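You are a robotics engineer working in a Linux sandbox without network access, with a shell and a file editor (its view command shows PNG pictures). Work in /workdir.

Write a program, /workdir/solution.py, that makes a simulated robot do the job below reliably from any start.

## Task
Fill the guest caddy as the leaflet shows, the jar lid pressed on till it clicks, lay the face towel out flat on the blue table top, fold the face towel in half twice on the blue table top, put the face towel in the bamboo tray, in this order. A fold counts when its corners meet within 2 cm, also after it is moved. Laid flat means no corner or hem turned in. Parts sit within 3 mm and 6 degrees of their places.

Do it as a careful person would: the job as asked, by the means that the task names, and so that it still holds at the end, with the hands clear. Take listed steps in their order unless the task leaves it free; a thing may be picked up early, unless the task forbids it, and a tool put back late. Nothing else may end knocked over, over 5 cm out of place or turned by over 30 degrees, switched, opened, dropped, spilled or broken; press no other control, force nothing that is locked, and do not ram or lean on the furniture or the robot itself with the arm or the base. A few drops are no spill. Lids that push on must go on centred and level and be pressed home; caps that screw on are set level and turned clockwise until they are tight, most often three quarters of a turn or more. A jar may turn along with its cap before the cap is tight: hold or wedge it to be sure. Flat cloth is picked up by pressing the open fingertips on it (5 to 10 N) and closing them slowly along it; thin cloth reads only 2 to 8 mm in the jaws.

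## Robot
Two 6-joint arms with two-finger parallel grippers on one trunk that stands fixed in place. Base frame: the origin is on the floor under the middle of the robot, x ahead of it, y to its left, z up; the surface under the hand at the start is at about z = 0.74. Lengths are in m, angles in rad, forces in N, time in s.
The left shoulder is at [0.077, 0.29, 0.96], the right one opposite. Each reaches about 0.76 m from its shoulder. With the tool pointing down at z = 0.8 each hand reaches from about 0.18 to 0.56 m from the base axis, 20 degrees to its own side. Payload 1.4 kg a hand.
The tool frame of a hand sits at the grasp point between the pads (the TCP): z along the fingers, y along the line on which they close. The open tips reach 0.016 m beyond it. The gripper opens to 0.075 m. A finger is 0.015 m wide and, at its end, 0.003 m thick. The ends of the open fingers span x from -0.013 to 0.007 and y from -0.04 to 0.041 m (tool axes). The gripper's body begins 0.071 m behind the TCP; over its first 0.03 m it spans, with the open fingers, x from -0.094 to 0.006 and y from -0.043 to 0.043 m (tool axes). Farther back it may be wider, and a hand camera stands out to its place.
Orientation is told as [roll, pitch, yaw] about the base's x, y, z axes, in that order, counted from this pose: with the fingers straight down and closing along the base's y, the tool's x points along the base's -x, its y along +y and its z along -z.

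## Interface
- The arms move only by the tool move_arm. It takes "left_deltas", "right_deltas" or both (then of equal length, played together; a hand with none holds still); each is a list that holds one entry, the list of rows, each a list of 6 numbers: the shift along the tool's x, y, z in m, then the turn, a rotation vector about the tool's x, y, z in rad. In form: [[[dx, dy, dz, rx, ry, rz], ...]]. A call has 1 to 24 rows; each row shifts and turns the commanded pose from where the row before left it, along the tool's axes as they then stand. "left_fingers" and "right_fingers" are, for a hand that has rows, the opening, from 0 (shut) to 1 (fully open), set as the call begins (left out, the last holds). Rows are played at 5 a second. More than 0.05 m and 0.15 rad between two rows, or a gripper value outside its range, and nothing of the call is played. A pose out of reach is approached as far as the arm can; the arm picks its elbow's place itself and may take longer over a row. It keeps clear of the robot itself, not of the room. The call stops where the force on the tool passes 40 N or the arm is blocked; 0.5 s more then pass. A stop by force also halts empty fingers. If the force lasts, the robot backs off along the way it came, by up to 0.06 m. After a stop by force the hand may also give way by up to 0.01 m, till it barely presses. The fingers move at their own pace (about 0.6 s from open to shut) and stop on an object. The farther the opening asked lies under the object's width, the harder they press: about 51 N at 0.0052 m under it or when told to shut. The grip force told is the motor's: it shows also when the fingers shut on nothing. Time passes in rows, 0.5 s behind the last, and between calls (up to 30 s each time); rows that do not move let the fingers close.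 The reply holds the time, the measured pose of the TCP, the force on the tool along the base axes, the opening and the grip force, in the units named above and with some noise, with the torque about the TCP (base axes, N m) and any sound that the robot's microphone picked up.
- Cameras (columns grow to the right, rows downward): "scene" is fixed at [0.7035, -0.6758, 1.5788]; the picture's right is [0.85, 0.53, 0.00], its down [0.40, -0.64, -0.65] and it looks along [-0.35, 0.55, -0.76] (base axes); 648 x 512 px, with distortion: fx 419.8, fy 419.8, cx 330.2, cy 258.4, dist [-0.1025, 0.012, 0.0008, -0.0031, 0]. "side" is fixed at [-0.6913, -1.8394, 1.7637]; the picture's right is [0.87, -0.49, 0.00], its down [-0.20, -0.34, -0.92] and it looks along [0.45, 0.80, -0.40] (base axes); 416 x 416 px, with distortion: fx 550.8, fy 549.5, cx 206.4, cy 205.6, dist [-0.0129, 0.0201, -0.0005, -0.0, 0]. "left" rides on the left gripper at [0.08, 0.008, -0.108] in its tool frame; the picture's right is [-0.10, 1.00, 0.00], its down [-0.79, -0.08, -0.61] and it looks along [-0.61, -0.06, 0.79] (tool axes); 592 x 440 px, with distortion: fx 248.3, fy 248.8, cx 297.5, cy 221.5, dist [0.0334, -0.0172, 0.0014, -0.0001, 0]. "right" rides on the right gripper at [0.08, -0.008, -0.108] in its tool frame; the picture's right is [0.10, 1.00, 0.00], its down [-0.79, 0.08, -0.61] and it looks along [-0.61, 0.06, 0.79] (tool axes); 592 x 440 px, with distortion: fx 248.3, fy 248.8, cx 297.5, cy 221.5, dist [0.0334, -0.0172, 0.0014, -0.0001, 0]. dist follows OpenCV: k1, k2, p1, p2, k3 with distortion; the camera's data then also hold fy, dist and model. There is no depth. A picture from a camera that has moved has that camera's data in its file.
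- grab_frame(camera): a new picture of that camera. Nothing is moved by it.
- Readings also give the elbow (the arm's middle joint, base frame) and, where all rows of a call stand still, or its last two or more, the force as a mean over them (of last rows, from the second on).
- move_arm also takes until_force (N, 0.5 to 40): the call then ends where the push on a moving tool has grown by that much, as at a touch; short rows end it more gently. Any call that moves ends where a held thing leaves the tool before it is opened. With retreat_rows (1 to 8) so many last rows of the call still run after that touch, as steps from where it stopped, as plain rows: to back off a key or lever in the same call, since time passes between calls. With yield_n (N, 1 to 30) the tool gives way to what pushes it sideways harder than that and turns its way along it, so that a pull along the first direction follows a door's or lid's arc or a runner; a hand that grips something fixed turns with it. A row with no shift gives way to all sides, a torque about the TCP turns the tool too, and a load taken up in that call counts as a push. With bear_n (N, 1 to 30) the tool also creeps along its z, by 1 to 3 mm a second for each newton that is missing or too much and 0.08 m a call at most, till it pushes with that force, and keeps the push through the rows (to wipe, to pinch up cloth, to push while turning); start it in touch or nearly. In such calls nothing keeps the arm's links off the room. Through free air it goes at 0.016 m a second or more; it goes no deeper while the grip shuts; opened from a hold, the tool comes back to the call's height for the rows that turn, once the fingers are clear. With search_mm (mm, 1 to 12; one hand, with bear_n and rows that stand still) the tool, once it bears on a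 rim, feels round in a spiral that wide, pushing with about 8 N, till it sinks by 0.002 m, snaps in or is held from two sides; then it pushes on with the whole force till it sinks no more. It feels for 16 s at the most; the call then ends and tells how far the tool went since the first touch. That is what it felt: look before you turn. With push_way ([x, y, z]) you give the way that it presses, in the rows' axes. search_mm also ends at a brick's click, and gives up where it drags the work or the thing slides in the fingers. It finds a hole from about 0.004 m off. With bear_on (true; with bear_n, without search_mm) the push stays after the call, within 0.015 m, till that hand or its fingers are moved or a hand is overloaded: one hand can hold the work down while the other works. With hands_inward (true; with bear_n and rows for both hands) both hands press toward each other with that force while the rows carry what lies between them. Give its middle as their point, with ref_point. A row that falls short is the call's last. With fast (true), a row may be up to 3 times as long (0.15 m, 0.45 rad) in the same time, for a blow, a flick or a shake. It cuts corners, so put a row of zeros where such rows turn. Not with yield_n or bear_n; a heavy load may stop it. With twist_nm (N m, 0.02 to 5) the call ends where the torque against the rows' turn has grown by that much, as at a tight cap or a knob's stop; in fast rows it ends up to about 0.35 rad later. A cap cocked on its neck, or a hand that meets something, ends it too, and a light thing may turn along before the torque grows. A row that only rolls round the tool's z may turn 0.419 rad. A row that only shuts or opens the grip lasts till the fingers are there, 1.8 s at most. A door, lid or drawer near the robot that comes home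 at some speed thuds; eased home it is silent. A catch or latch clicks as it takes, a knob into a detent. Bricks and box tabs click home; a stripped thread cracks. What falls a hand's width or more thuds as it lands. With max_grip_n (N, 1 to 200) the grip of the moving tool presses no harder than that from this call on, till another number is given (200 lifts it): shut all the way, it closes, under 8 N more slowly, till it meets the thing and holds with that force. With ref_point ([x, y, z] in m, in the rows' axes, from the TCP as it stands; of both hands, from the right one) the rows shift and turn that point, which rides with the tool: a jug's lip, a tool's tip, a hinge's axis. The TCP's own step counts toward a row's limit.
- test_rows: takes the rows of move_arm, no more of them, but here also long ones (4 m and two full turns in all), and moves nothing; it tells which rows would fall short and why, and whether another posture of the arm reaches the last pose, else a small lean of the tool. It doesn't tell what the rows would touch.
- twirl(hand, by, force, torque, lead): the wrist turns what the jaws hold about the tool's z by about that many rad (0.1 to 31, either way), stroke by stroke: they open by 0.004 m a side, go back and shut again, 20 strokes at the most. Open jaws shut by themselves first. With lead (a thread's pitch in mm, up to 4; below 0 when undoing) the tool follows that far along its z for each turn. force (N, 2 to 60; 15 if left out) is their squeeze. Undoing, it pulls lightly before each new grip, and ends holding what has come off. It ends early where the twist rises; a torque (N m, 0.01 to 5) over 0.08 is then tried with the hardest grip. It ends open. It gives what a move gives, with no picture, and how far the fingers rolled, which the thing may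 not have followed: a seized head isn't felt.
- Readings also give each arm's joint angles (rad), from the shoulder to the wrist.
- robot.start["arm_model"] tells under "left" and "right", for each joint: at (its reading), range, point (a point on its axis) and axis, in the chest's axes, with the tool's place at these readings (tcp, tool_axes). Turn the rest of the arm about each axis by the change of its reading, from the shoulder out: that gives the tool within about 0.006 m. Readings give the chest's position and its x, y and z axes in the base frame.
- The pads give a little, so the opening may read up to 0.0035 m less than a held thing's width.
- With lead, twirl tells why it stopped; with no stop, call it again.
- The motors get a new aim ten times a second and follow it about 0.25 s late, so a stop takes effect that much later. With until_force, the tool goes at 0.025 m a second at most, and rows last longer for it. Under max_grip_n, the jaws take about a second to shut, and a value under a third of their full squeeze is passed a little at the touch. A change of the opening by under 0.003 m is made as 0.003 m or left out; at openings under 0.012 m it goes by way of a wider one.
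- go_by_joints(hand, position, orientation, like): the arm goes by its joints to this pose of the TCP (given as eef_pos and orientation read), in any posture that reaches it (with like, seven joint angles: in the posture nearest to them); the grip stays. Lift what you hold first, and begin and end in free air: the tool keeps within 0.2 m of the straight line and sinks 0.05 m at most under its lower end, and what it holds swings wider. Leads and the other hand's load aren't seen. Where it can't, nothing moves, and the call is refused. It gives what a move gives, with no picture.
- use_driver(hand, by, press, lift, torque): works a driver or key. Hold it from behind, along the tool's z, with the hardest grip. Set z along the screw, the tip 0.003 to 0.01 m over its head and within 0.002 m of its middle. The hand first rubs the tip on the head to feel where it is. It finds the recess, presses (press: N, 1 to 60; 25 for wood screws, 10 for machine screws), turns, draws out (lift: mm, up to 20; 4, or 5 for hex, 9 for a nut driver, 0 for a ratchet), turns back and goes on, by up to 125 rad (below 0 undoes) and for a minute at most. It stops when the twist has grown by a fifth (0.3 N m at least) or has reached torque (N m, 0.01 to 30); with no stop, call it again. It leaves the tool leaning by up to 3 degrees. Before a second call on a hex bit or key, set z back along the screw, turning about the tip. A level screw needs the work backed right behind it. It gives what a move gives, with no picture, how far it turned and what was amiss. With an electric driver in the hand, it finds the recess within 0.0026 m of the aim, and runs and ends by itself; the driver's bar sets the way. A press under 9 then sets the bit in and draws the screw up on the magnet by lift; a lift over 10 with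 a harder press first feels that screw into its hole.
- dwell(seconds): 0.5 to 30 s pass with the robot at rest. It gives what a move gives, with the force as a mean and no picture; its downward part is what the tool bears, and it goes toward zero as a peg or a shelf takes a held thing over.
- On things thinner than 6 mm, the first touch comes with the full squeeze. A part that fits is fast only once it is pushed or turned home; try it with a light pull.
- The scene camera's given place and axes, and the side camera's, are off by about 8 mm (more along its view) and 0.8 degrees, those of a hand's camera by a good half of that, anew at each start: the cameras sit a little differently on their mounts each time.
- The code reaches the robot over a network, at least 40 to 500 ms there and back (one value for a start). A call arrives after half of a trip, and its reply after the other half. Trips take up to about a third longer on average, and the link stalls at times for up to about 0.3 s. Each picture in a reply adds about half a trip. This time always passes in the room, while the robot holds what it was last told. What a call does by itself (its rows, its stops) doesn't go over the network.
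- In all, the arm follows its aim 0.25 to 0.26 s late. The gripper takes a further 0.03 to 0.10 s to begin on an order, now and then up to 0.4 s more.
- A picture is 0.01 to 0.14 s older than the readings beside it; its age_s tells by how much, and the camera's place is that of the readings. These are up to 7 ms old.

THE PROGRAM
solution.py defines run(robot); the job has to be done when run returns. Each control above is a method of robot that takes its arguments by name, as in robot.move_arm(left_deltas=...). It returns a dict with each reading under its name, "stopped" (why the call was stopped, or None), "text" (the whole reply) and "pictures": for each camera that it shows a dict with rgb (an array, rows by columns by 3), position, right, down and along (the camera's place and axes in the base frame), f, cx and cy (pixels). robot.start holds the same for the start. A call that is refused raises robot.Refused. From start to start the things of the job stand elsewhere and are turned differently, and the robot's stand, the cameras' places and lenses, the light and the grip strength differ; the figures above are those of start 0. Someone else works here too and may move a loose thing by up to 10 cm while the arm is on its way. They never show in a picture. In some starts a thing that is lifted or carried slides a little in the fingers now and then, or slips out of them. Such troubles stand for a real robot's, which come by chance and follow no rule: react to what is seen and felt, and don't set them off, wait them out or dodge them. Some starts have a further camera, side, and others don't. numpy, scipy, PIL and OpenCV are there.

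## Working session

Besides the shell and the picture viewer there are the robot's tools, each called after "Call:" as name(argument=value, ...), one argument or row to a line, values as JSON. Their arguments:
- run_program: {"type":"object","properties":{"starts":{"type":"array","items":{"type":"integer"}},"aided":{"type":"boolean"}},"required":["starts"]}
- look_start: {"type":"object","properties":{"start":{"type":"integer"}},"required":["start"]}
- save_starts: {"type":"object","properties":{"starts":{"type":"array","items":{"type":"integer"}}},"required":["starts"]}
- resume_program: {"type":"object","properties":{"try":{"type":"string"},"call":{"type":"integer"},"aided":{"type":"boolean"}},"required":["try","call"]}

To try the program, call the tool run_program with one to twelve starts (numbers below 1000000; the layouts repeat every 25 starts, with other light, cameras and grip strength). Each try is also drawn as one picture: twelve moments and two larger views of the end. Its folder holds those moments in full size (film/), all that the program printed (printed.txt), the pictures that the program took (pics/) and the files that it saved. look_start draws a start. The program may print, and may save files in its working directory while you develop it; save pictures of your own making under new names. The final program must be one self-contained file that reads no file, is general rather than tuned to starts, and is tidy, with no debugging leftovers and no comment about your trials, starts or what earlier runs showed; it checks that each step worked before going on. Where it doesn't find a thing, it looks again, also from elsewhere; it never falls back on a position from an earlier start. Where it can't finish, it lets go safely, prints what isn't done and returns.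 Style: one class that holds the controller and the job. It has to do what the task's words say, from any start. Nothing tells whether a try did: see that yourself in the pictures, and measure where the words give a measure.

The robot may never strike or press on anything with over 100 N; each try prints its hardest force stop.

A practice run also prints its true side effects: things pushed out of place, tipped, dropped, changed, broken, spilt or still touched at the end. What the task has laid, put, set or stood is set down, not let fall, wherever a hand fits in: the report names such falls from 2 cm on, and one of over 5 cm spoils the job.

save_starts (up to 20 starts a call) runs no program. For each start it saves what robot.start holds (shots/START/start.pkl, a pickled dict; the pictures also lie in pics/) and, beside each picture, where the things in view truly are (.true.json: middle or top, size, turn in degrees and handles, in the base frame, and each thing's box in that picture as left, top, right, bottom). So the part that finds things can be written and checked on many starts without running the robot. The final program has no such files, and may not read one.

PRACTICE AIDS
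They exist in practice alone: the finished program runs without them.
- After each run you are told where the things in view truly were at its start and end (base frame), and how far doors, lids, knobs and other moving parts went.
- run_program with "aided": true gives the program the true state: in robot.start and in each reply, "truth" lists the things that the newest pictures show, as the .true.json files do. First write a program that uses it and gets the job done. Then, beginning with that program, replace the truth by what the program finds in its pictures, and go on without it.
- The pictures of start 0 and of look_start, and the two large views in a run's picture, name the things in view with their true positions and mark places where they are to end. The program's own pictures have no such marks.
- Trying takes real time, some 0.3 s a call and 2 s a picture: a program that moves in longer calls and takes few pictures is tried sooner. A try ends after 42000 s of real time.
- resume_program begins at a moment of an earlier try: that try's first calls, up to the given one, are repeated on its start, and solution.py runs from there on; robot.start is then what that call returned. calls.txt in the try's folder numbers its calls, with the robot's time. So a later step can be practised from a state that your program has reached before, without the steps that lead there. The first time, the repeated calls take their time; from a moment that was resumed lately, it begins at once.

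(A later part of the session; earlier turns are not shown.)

View /workdir/view/a.png

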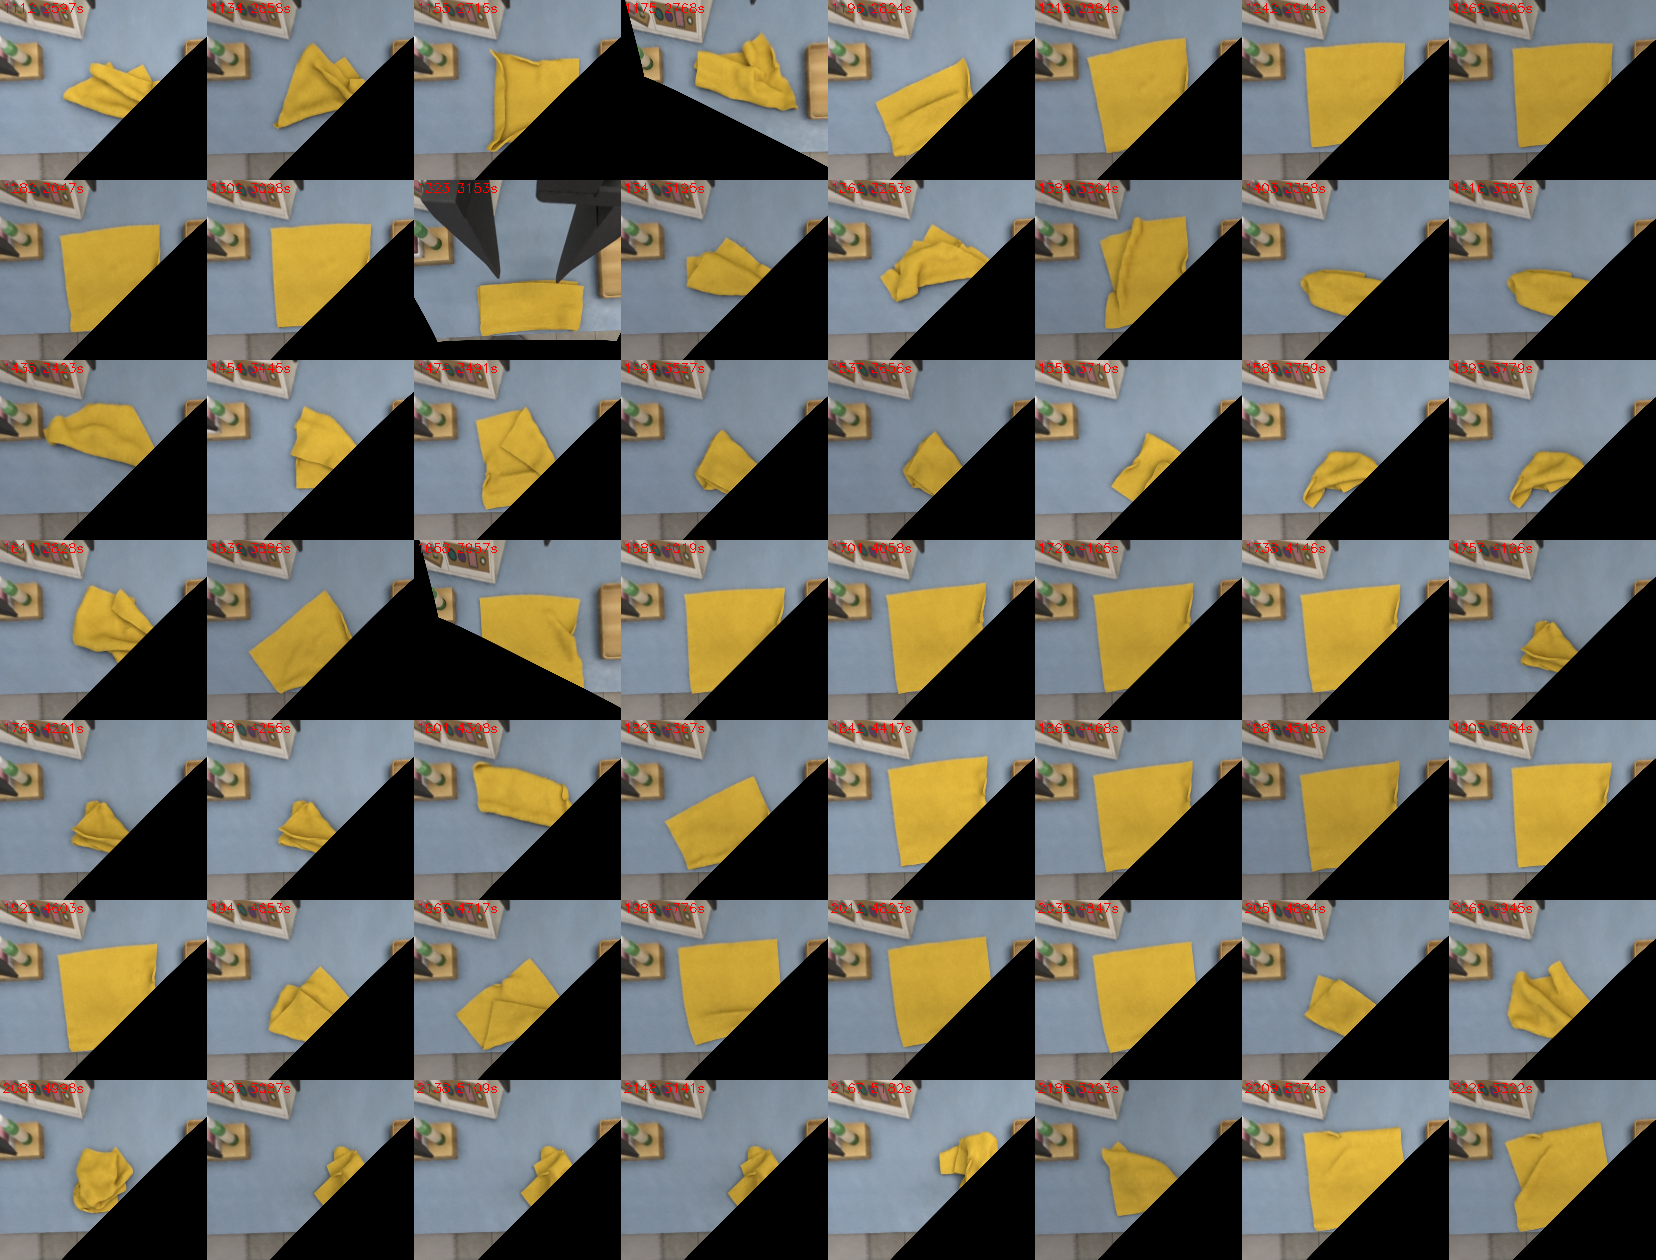

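```bash
cd /workdir/dev; python - <<'EOF'
import glob,json,numpy as np
for s in (844,830):
    z=[json.load(open(f))['position'][2] for f in glob.glob(f'/workdir/runs/088_start{s}/pics/*right.json')]
    print(np.histogram(z,np.arange(.84,1.24,.02))[0])
EOF
cat > tops.py <<'EOF'
# tops.py RUNDIR first count cols yshift [minarea] [step]: top views of the high right-hand pictures of a clean run
import sys,glob,json,cv2,numpy as np
from lib import *
A=sys.argv+[None]*5
d='/workdir/runs/'+A[1]; first,count,cols=map(int,A[2:5]); least=float(A[6] or 0); st=float(A[7] or .003)
T={int(l.split()[0]):float(l.split()[1]) for l in open(d+'/calls.txt') if l[0].isdigit()}
fs=sorted((int(f.split('/')[-1].split('_')[0]),f) for f in glob.glob(d+'/pics/*right.json'))
G=np.moveaxis(np.mgrid[0.74:0.24:-st,0.06:-0.48:-st],0,-1)+eval(A[5]); ims=[]; last=-99
for n,f in fs:
    if n<first: continue
    j=json.load(open(f))
    if j['position'][2]<0.96: continue
    if n-last<5: continue
    last=n
    j['rgb']=cv2.imread(f[:-4]+'png'); v=make_view(j)
    im=sample(v.rgb,project(v,np.insert(G,2,.744,-1))).astype(np.uint8)
    if ((im[...,2]>100)&(im[...,0]<.4*im[...,2])).sum()*st*st<least: continue
    ims.append(cv2.putText(im,'%d %ds'%(n,T.get(n,0)),(2,12),0,.42,(0,0,255),1))
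    if len(ims)==count: break
while len(ims)%cols: ims.append(ims[0]*0)
cv2.imwrite('/workdir/view/a.png',np.vstack([np.hstack(ims[i:i+cols]) for i in range(0,len(ims),cols)]))
EOF
python tops.py 088_start844 0 63 9 "[0,0]" 0.07
```

```text
[  2   7  18  43 110   4   5   0   0   7   3   7   7  35 117   1   0   0
   0]
[  6  12  43  57  55   8   0   0   0   0  19   3  12 118   3   0   0   0
   0]
```

View /workdir/view/a.png

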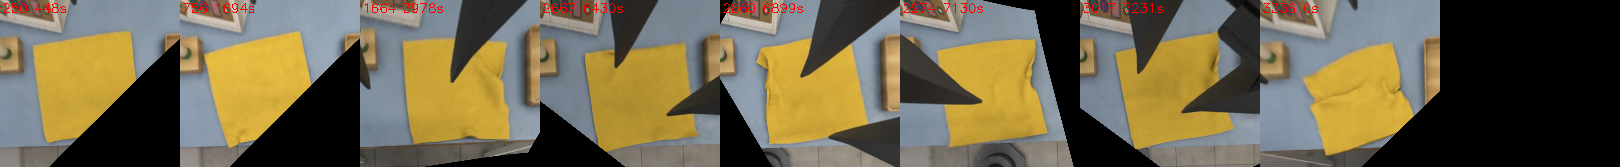

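```bash
cd /workdir/dev; sed -i "s#/pics/\*right.json#/pics/*t.json#; s/if n-last<5: continue/if n-last<3: continue/; s/^    last=n$//; s/^    ims.append(cv2.putText/    last=n; ims.append(cv2.putText/" tops.py; python tops.py 088_start844 0 63 9 "[0,0]" 0.062
```

```text
(no output)
```

View /workdir/view/a.png

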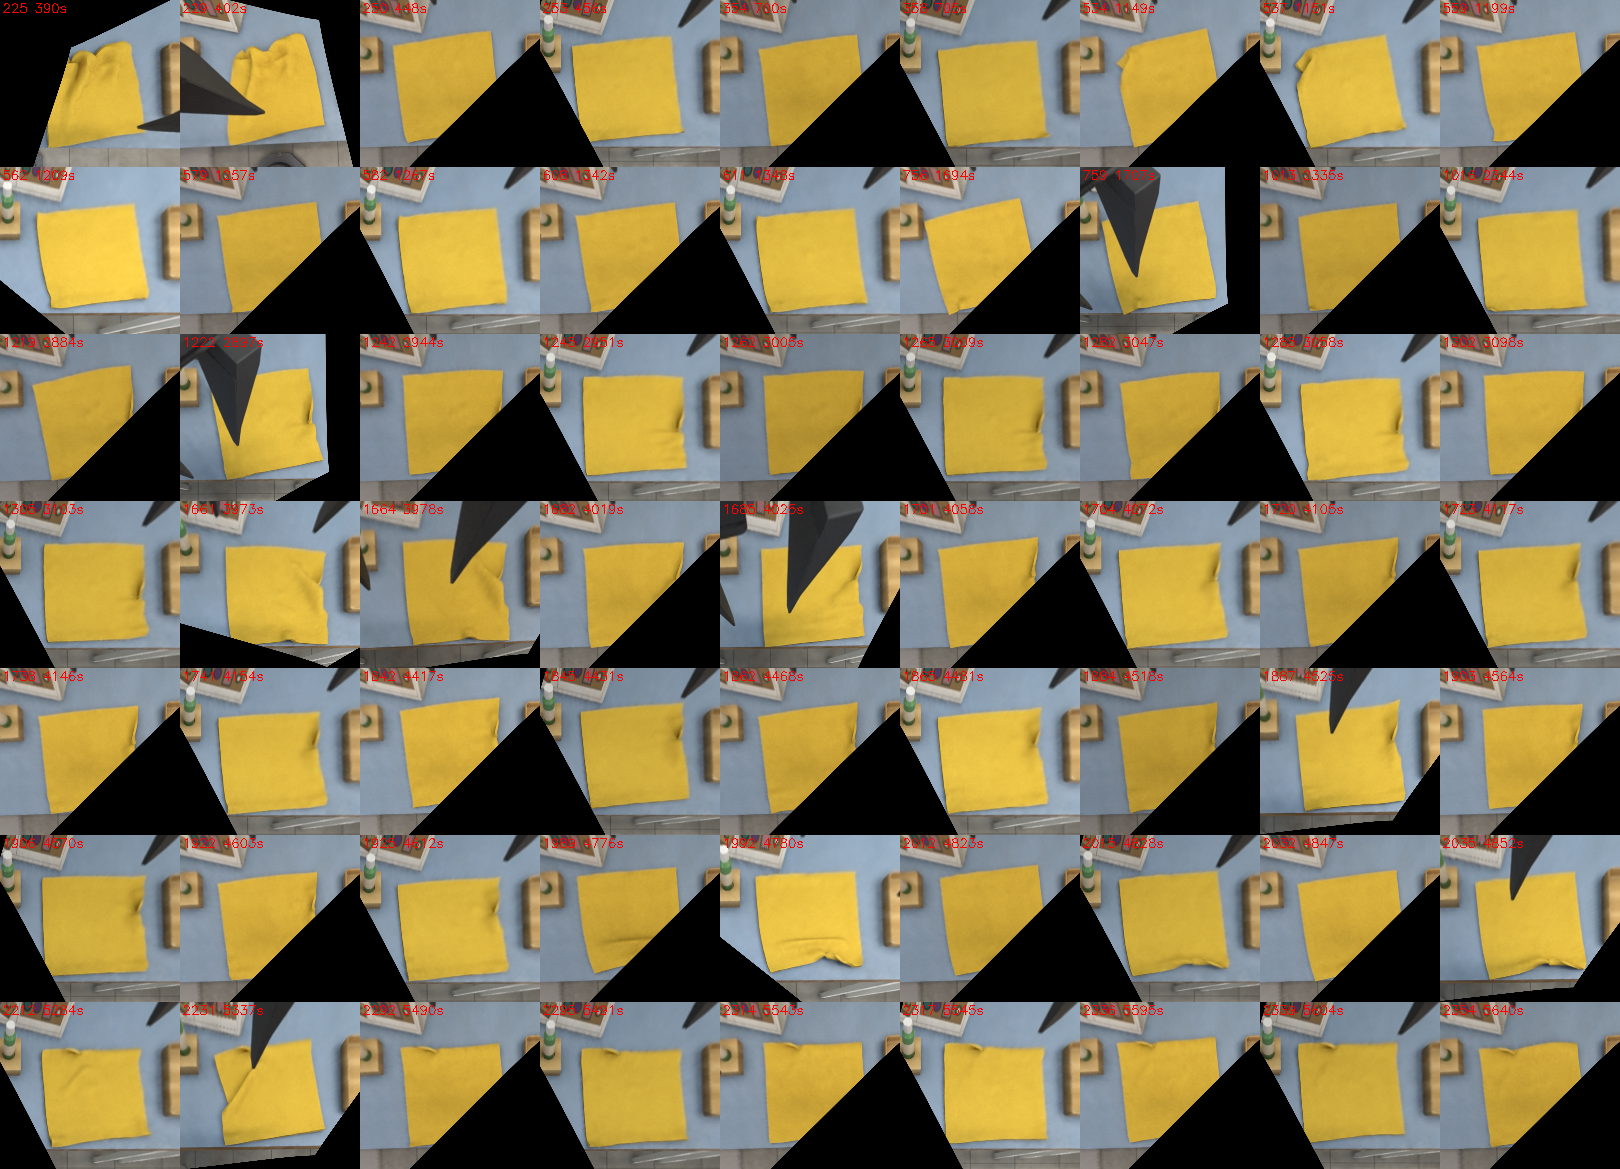

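```bash
cd /workdir/dev; python tops.py 088_start847 0 54 9 "[0,0.05]" 0.07; cp ../view/a.png ../view/b.png; python tops.py 088_start830 0 54 9 "[0,0.13]" 0.074
```

```text
(no output)
```

View /workdir/view/b.png

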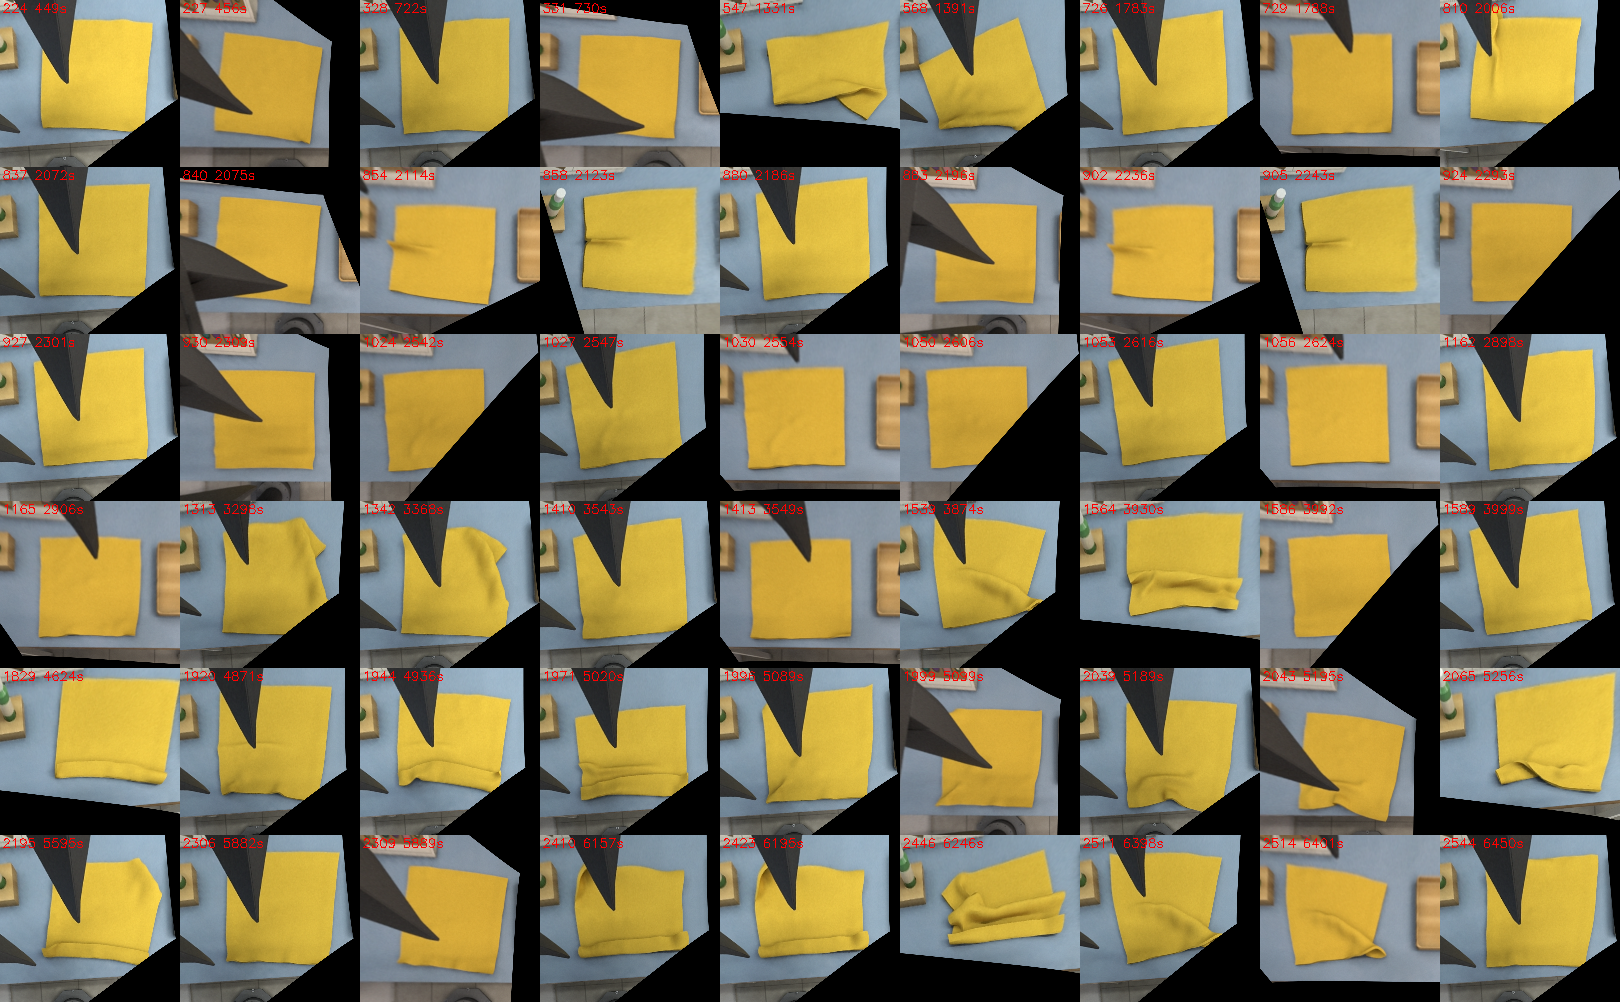

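View /workdir/view/a.png

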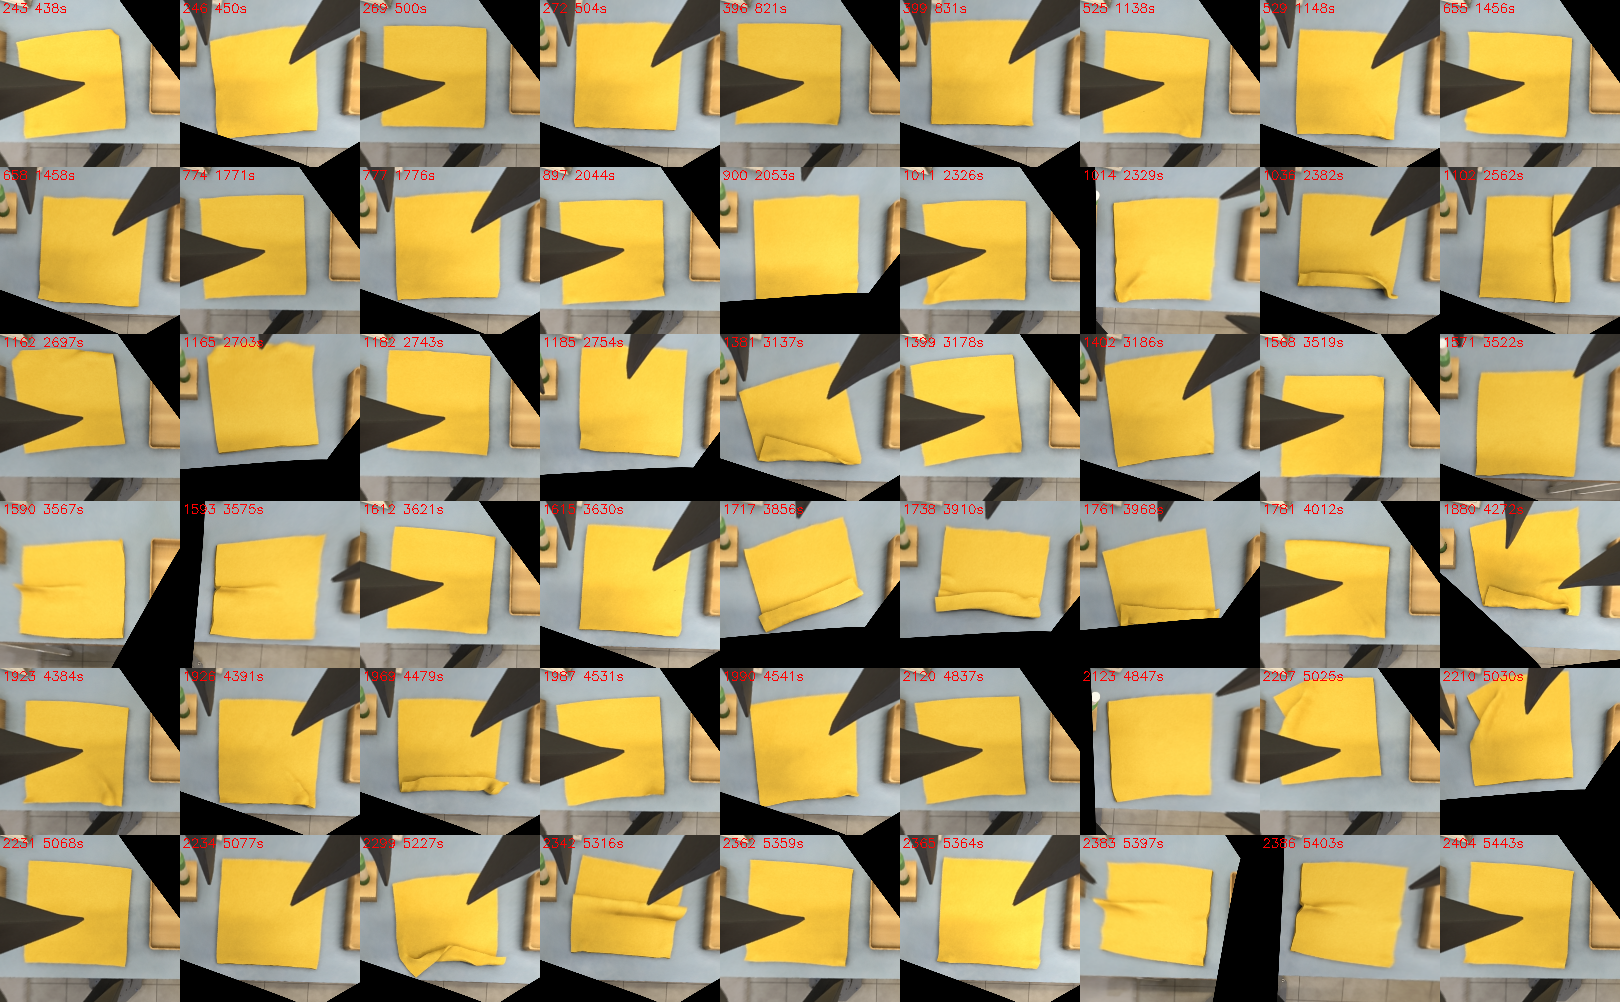

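```bash
cd /workdir; ls; wc -l src/*.py; cat src/35_cloth.py
```

```text
__pycache__
dev
pics
runs
shots
solution.py
src
start0
view
    29 src/00_head.py
   139 src/10_geom.py
   121 src/20_shapes.py
   318 src/30_vision.py
   264 src/35_cloth.py
   123 src/37_body.py
   219 src/50_core.py
   126 src/55_move.py
   141 src/57_plan.py
   135 src/60_find.py
   370 src/65_parts.py
   590 src/70_towel.py
    30 src/90_job.py
  2605 total


# ---------------------------------------------------------------------------- cloth

TOWEL = 0.295           # length of a hem
CLOTH = TABLE + 0.004   # level of a single layer
LAYER = 0.006           # how much each layer adds where the cloth lies loosely
PINCH = 0.042           # opening of the fingers as they come down on cloth
INSET = 0.017           # how far inside a corner they come down
DEEP = 0.075            # the same where both are to stand on the top layer, and take that alone
BITE = 0.017            # how much cloth the inner finger draws in as they shut across an edge
DRAG = 0.06             # how far the towel is dragged as it is laid, which unrolls its far hem
DIAGONAL = 0.212        # of the folded towel
ALONG = 0.055           # how far from its hems the doubled towel is held
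LOOKS = 150             # how often the towel is looked at before the job is given up
MISHAPS = 15            # how many steps in a row may fail before that
SQUARE = np.array([[-0.5, 0.5], [-0.5, -0.5], [0.5, -0.5], [0.5, 0.5]])   # from the near left corner
EDGE = 0.016            # least fall in brightness at a layer's edge
SQUEEZED = {1: 0.0018, 2: 0.0031, 4: 0.0064}   # least opening of jaws that hold so many layers
# The stages in which a hand scoops up an edge of so many layers: its opening and roll, and how far
# inside the edge and how high over the table the middle of its fingers' ends is.
SCOOPS = {2: ((0.066, 0.18, 0.024, 0.006), (0.045, 0.31, 0.038, 0.007), (0.026, 0.52, 0.049, 0.0065),
              (0.0, 0.52, 0.056, 0.008)),
          4: ((0.07, 0.19, 0.032, 0.0066), (0.045, 0.31, 0.045, 0.007), (0.028, 0.52, 0.055, 0.007),
              (0.0, 0.52, 0.063, 0.01))}
# Turns of a hand from the way that leads into a corner, each with its cost.  The fingers shut
# square to a hem, since on the slant the weave gives; best across the hem that is lifted.
TWISTS = {-0.8: 0.0, 2.35: 0.1, 0.8: 1.2, -2.35: 1.3}
# How far inside the middle of a side a hand may take it, and how far turned; the best first.
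SIDE_HOLDS = sorted(product((0.025, 0.035, 0.045), np.linspace(-0.6, 0.6, 9)),
                    key=lambda hold: hold[0] + 0.05 * abs(hold[1]))
# How the towel lies when flat, folded once, folded twice and stored: its sides; by how much they may
# be too short, and those at free corners too long, as when a lower layer ends early; how far its
# outline may stray from them; how ragged it may be at the corners where its layers are free; by
# how much the top layer may end short there, least and most; and the level of its edges.
Lie = namedtuple("Lie", "words sides short long stray free gap level")
LIES = FLAT, HALF, QUARTER, STORED = (
    Lie("laid flat", (TOWEL, TOWEL), 0.015, 0.03, 0.0095, {}, None, CLOTH),
    Lie("folded once", (TOWEL, 0.147), 0.013, 0.012, 0.014, {2: 0.016, 3: 0.016}, None, CLOTH + 0.003),
    Lie("folded twice", (0.152, 0.148), 0.02, 0.0095, 0.014, {2: 0.015}, (0.009, 0.0197),
        CLOTH + 0.008),
    Lie("in the tray", (0.148, 0.154), 0.02, 0.014, 0.014, {1: 0.018}, (0.009, 0.0192),
        CLOTH + 0.012))
PLAN = np.moveaxis(np.mgrid[0.08:0.9:0.001, -0.7:0.5:0.001], 0, -1)


def plan_map(views, images, z):
    """The views' images laid on the level z and blended, and where any view shows that level."""
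    coarse = np.dstack([PLAN[2::5, 2::5], np.full_like(PLAN[2::5, 2::5, 0], z)])
    total, weight = np.zeros((2,) + PLAN.shape[:2], np.float32)
    for view, image in zip(views, images):
        pixels, far = (cv2.resize(values.astype(np.float32), PLAN.shape[1::-1])
                       for values in (project(view, coarse), norm(coarse - view.place)))
        shown = 1 - cv2.dilate(view.own, np.ones((7, 7), np.uint8)).astype(np.float32)
        shown[:2] = shown[-2:] = shown[:, :2] = shown[:, -2:] = 0.0
        trust = sample(shown, pixels) / far ** 8
        total += trust * sample(image.astype(np.float32), pixels)
        weight += trust
    return total / np.maximum(weight, 1e-6), weight > 0


def straight_edge(before, after):
    """The ends of the longest straight line at which one map gives way to the other along x."""
    change = cv2.blur(np.roll(before, 5, 0) * np.roll(after, -5, 0), (3, 5))[:, ::4]
    points = PLAN[:, ::4][(change > 0.4) & (change == maximum_filter1d(change, 15, 0))]
    best = points[:0]
    for yaw in np.arange(-0.6, 0.6, 0.01):
        across = points @ yawed(yaw)[:2, 0]
        counts, limits = np.histogram(across, np.arange(-0.3, 1.2, 0.004))
        mine = points[np.abs(across - limits[np.argmax(counts[1:] + counts[:-1]) + 1]) < 0.005]
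        best = max(best, mine, key=len)
    if len(best) < 25:
        return None
    middle, way = line_through(best[np.argsort(best[:, 1])])
    return middle + np.percentile((best - middle) @ way, [2, 98])[:, None] * way


def cloth_outline(views, z=CLOTH):
    """The towel's outline on the table, anticlockwise and a point a millimetre, or None.

    It holds what all views agree on, which leaves out cloth that only stands in the line of
    sight.  seen tells for each point whether the views show what lies beyond it.
    """
    share, known = np.ones(PLAN.shape[:2], np.float32), np.zeros(PLAN.shape[:2], bool)
    for view in views:
        near = cv2.dilate(colour_mask(view, ["towel"]), np.ones((5, 5), np.uint8)) > 0.5
        yellow, shown = plan_map([view], [np.clip(-view.blue - view.red, 0, 1) * near], z)
        share, known = np.where(shown, np.minimum(share, yellow), share), known | shown
    mask = cv2.GaussianBlur(share * known, (0, 0), 1.0) > 0.5
    mask = cv2.morphologyEx(mask.astype(np.uint8), cv2.MORPH_OPEN, np.ones((3, 3), np.uint8))
    contours = cv2.findContours(mask, cv2.RETR_EXTERNAL, cv2.CHAIN_APPROX_NONE)[0]
    contour = max(contours, key=cv2.contourArea, default=None)
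    if contour is None or cv2.contourArea(contour) < 1500:
        return None
    points = PLAN[0, 0] + 0.001 * gaussian_filter1d(contour[:, 0, ::-1].astype(float), 1.5, axis=0,
                                                    mode="wrap")
    area = cv2.contourArea(points.astype(np.float32), oriented=True)
    points = resampled(points if area > 0 else points[::-1], 0.001)[0]
    known = cv2.erode(known.astype(np.uint8), np.ones((9, 9), np.uint8))
    i, j = np.round((points - PLAN[0, 0]) / 0.001).astype(int).T
    return Record(points=points, seen=known[i, j] > 0, area=abs(area), middle=points.mean(0))


def line_through(points):
    """A point on the line that fits the points best, and its way from the first to the last."""
    middle = points.mean(0)
    way = np.linalg.svd(points - middle, full_matrices=False)[2][0]
    return middle, way * np.sign(way @ (points[-1] - points[0]))


def crossing(line, other):
    (p, way), (q, other_way) = line, other
    normal = turned_left(other_way)
    return p + way * ((q - p) @ normal) / (way @ normal)


def bends(cloth, arm=18):
    """How far the outline turns to the left at each point, judged over arm millimetres."""
    ahead = np.roll(cloth.points, -arm, 0) - cloth.points
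    behind = cloth.points - np.roll(cloth.points, arm, 0)
    return np.arctan2((turned_left(behind) * ahead).sum(1), (behind * ahead).sum(1))


def cloth_corners(cloth):
    """The outline's sharp corners in their order, each with the way that leads into the cloth
    and a doubt that it is a true corner which lies flat and alone."""
    turn, wide, corners = bends(cloth), bends(cloth, 45), []
    for i in np.flatnonzero((turn > 0.7) & (turn == maximum_filter1d(turn, 31, mode="wrap"))):
        around = np.arange(i - 30, i + 31) % len(turn)
        if cloth.seen[around[18:-18]].all():
            points = cloth.points[around]
            inward = unit(unit(points[0] - points[30]) + unit(points[-1] - points[30]))
            doubt = 2 * max(0.0, 1.2 - turn[i], turn[i] - 2.0) + 2 * max(0.0, 1.3 - wide[i])
            corners.append(Record(index=i, xy=points[30], inward=inward, doubt=doubt, turn=turn[i]))
    return corners


def hems(cloth):
    """Pairs of corners that may be the ends of a hem, in the outline's order, each with a doubt."""
    corners, turn, found = cloth_corners(cloth), bends(cloth), []
    for a, b in permutations(corners, 2):
        between = np.arange(a.index, a.index + (b.index - a.index) % len(turn)) % len(turn)
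        extra = 0.001 * len(between) - TOWEL
        if abs(extra) < 0.07:
            doubt = (0.8 * (a.doubt + b.doubt) + max(40 * extra, -20 * extra - 0.2, 0.0)
                     + 1.5 * max(0.0, turn[between[20:-20]].max() - 0.3))
            found.append(Record(ends=(a, b), middle=(a.xy + b.xy) / 2, doubt=doubt))
    return found


def near_corner(view, corner):
    """A sharp corner of a single layer, as a near view shows it."""
    cloth = cloth_outline([view])
    if cloth is not None:
        misfit, xy = min(((norm(c.xy - corner.xy) + 0.015 * (c.doubt + norm(c.inward - corner.inward)),
                           tuple(c.xy)) for c in cloth_corners(cloth)), default=(np.inf, None))
        if misfit < 0.055:
            return np.array(xy)
        if norm(cloth.points - corner.xy).min() < 0.012:
            return corner.xy
    raise Trouble("the towel is not where it was seen")


def square_corner(view, corner, z=CLOTH):
    """Where the outermost edges of all layers would meet at a corner, as a near view shows it."""
    cloth, xy = cloth_outline([view], z), corner.xy
    sides = unit(corner.inward + np.outer([1.0, -1.0], turned_left(corner.inward)))
    for window in (0.08, 0.06, 0.05):
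        local = np.empty((0, 2)) if cloth is None else (cloth.points[cloth.seen] - xy) @ sides.T
        local = local[(np.abs(local) < window).all(1)]
        if len(local) < 50:
            raise Trouble("the towel is not where it was seen")
        xy = xy + np.percentile(local, 8, axis=0) @ sides
    return xy


def top_corner(view, corner, z):
    """The corner of the top layer, near that of all layers.  Its edges are the innermost lines at
    which the cloth gets suddenly darker."""
    shade = np.log(view.rgb[..., :2] + 4).mean(-1) + np.minimum(-view.blue - view.red, 0.5)
    sides = unit(corner.inward + np.outer([1.0, -1.0], turned_left(corner.inward)))
    along, slants = np.arange(0.008, 0.032, 0.001), np.linspace(-0.45, 0.45, 11)
    local = np.array([0.012, 0.012])
    for i in (1, 0, 1):
        across, steps = np.arange(-0.015, (0.028, 0.05)[i], 0.0005), []
        for slant in slants:
            grid = (corner.xy + (across[:, None] + slant * (along - 0.02))[..., None] * sides[i]
                    + (local[1 - i] + along)[:, None] * sides[1 - i])
            strip = sample(shade, project(view, np.insert(grid, 2, z, -1)))
            steps.append(np.percentile(gaussian_filter1d(strip, 2.0, 0, 1), 30, 1))
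        step = np.max(steps, 0)
        sharp = step - np.minimum(np.roll(step, 8), np.roll(step, -8)).clip(0.0) > EDGE
        k = max(np.flatnonzero(sharp & (step == maximum_filter1d(step, 9))), default=30)
        local[i] = across[k] - 0.014 * slants[np.argmax(steps, 0)[k]] * (across[k] > 0.008)
    return corner.xy + local @ sides


def quadrangle(cloth):
    """The four straight sides that fit the outline: their corners in order, and for each corner
    how far the cloth stays away from it; misfit is how far the outline strays from the sides."""
    points = cloth.points
    corners = cv2.boxPoints(cv2.minAreaRect((points * 1000).astype(np.float32))) / 1000.0
    corners = corners[np.argsort([heading(corner - cloth.middle) for corner in corners])]
    for _ in range(3):
        ways = np.roll(corners, -1, 0) - corners
        along = ((points[:, None] - corners) * ways).sum(-1) / norm(ways) ** 2
        off = np.abs(((points[:, None] - corners) * turned_left(unit(ways))).sum(-1))
        sides = []
        for i in range(4):
            mine = (off.argmin(1) == i) & (np.abs(along[:, i] - 0.5) < 0.42) & cloth.seen
            if mine.sum() < 30:
                return None
            sides.append(line_through(points[mine]))
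        corners = np.array([crossing(sides[i - 1], sides[i]) for i in range(4)])
    corners = np.roll(corners, -np.argmin(corners @ [1.0, -1.0]), 0)
    return Record(corners=corners, sides=norm(np.roll(corners, -1, 0) - corners),
                  missing=norm(points[:, None] - corners).min(0),
                  misfit=off.min(1)[cloth.seen].max())


def corners_of(points):
    """The corners of a rectangle, each with the way that halves its angle."""
    inward = unit(unit(np.roll(points, 1, 0) - points) + unit(np.roll(points, -1, 0) - points))
    return [Record(xy=xy, inward=way, turn=np.pi / 2) for xy, way in zip(points, inward)]


def leftwards(corners):
    """The way from the right side of a towel to its left."""
    return unit(corners[0] - corners[1] + corners[3] - corners[2])


def raggedness(cloth, corners, i):
    """How far the layers seem to end apart at a corner, by what is missing of that corner and by
    the steps in its outline."""
    sides = unit(corners[[i - 1, (i + 1) % 4]] - corners[i])
    local = (cloth.points - corners[i]) @ np.linalg.inv(sides)
    local = local[(np.abs(local) < 0.045).all(1)]
    hull = cv2.convexHull(local.astype(np.float32))
    step = max(cv2.pointPolygonTest(hull, point, True) for point in local.tolist())
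    return (local - local.min(0)).sum(1).min() + 2 * step


def neat_corners(cloth, lie, slack=0.0):
    """The corners, from near left by way of near right, of a towel that lies neatly so; else None."""
    shape = quadrangle(cloth)
    if (shape is None or cloth.seen.mean() < 0.9 or shape.misfit > lie.stray + slack
            or shape.missing.max() > 1.2 * lie.stray + slack):
        return None
    extra = shape.sides - np.tile(lie.sides, 2)
    long = [lie.long if i in lie.free or (i + 1) % 4 in lie.free else FLAT.long for i in range(4)]
    if (extra.min() < -lie.short - slack or (extra - long).max() > slack
            or any(raggedness(cloth, shape.corners, i) > most + slack for i, most in lie.free.items())):
        return None
    return shape.corners


def swung(first, last, shares):
    """The two ends of a hem on their way from one place to another, at shares of that way."""
    (a, b), (c, d), shares = np.array(first)[:, :2], np.array(last)[:, :2], np.array(shares)
    angles = heading(b - a) + shares * wrap(heading(d - c) - heading(b - a))
    lengths = norm(b - a) + shares * (norm(d - c) - norm(b - a))
    half = (lengths / 2 * np.array([np.cos(angles), np.sin(angles)])).T
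    middles = (a + b + np.outer(shares, c + d - a - b)) / 2
    return middles - half, middles + half
```

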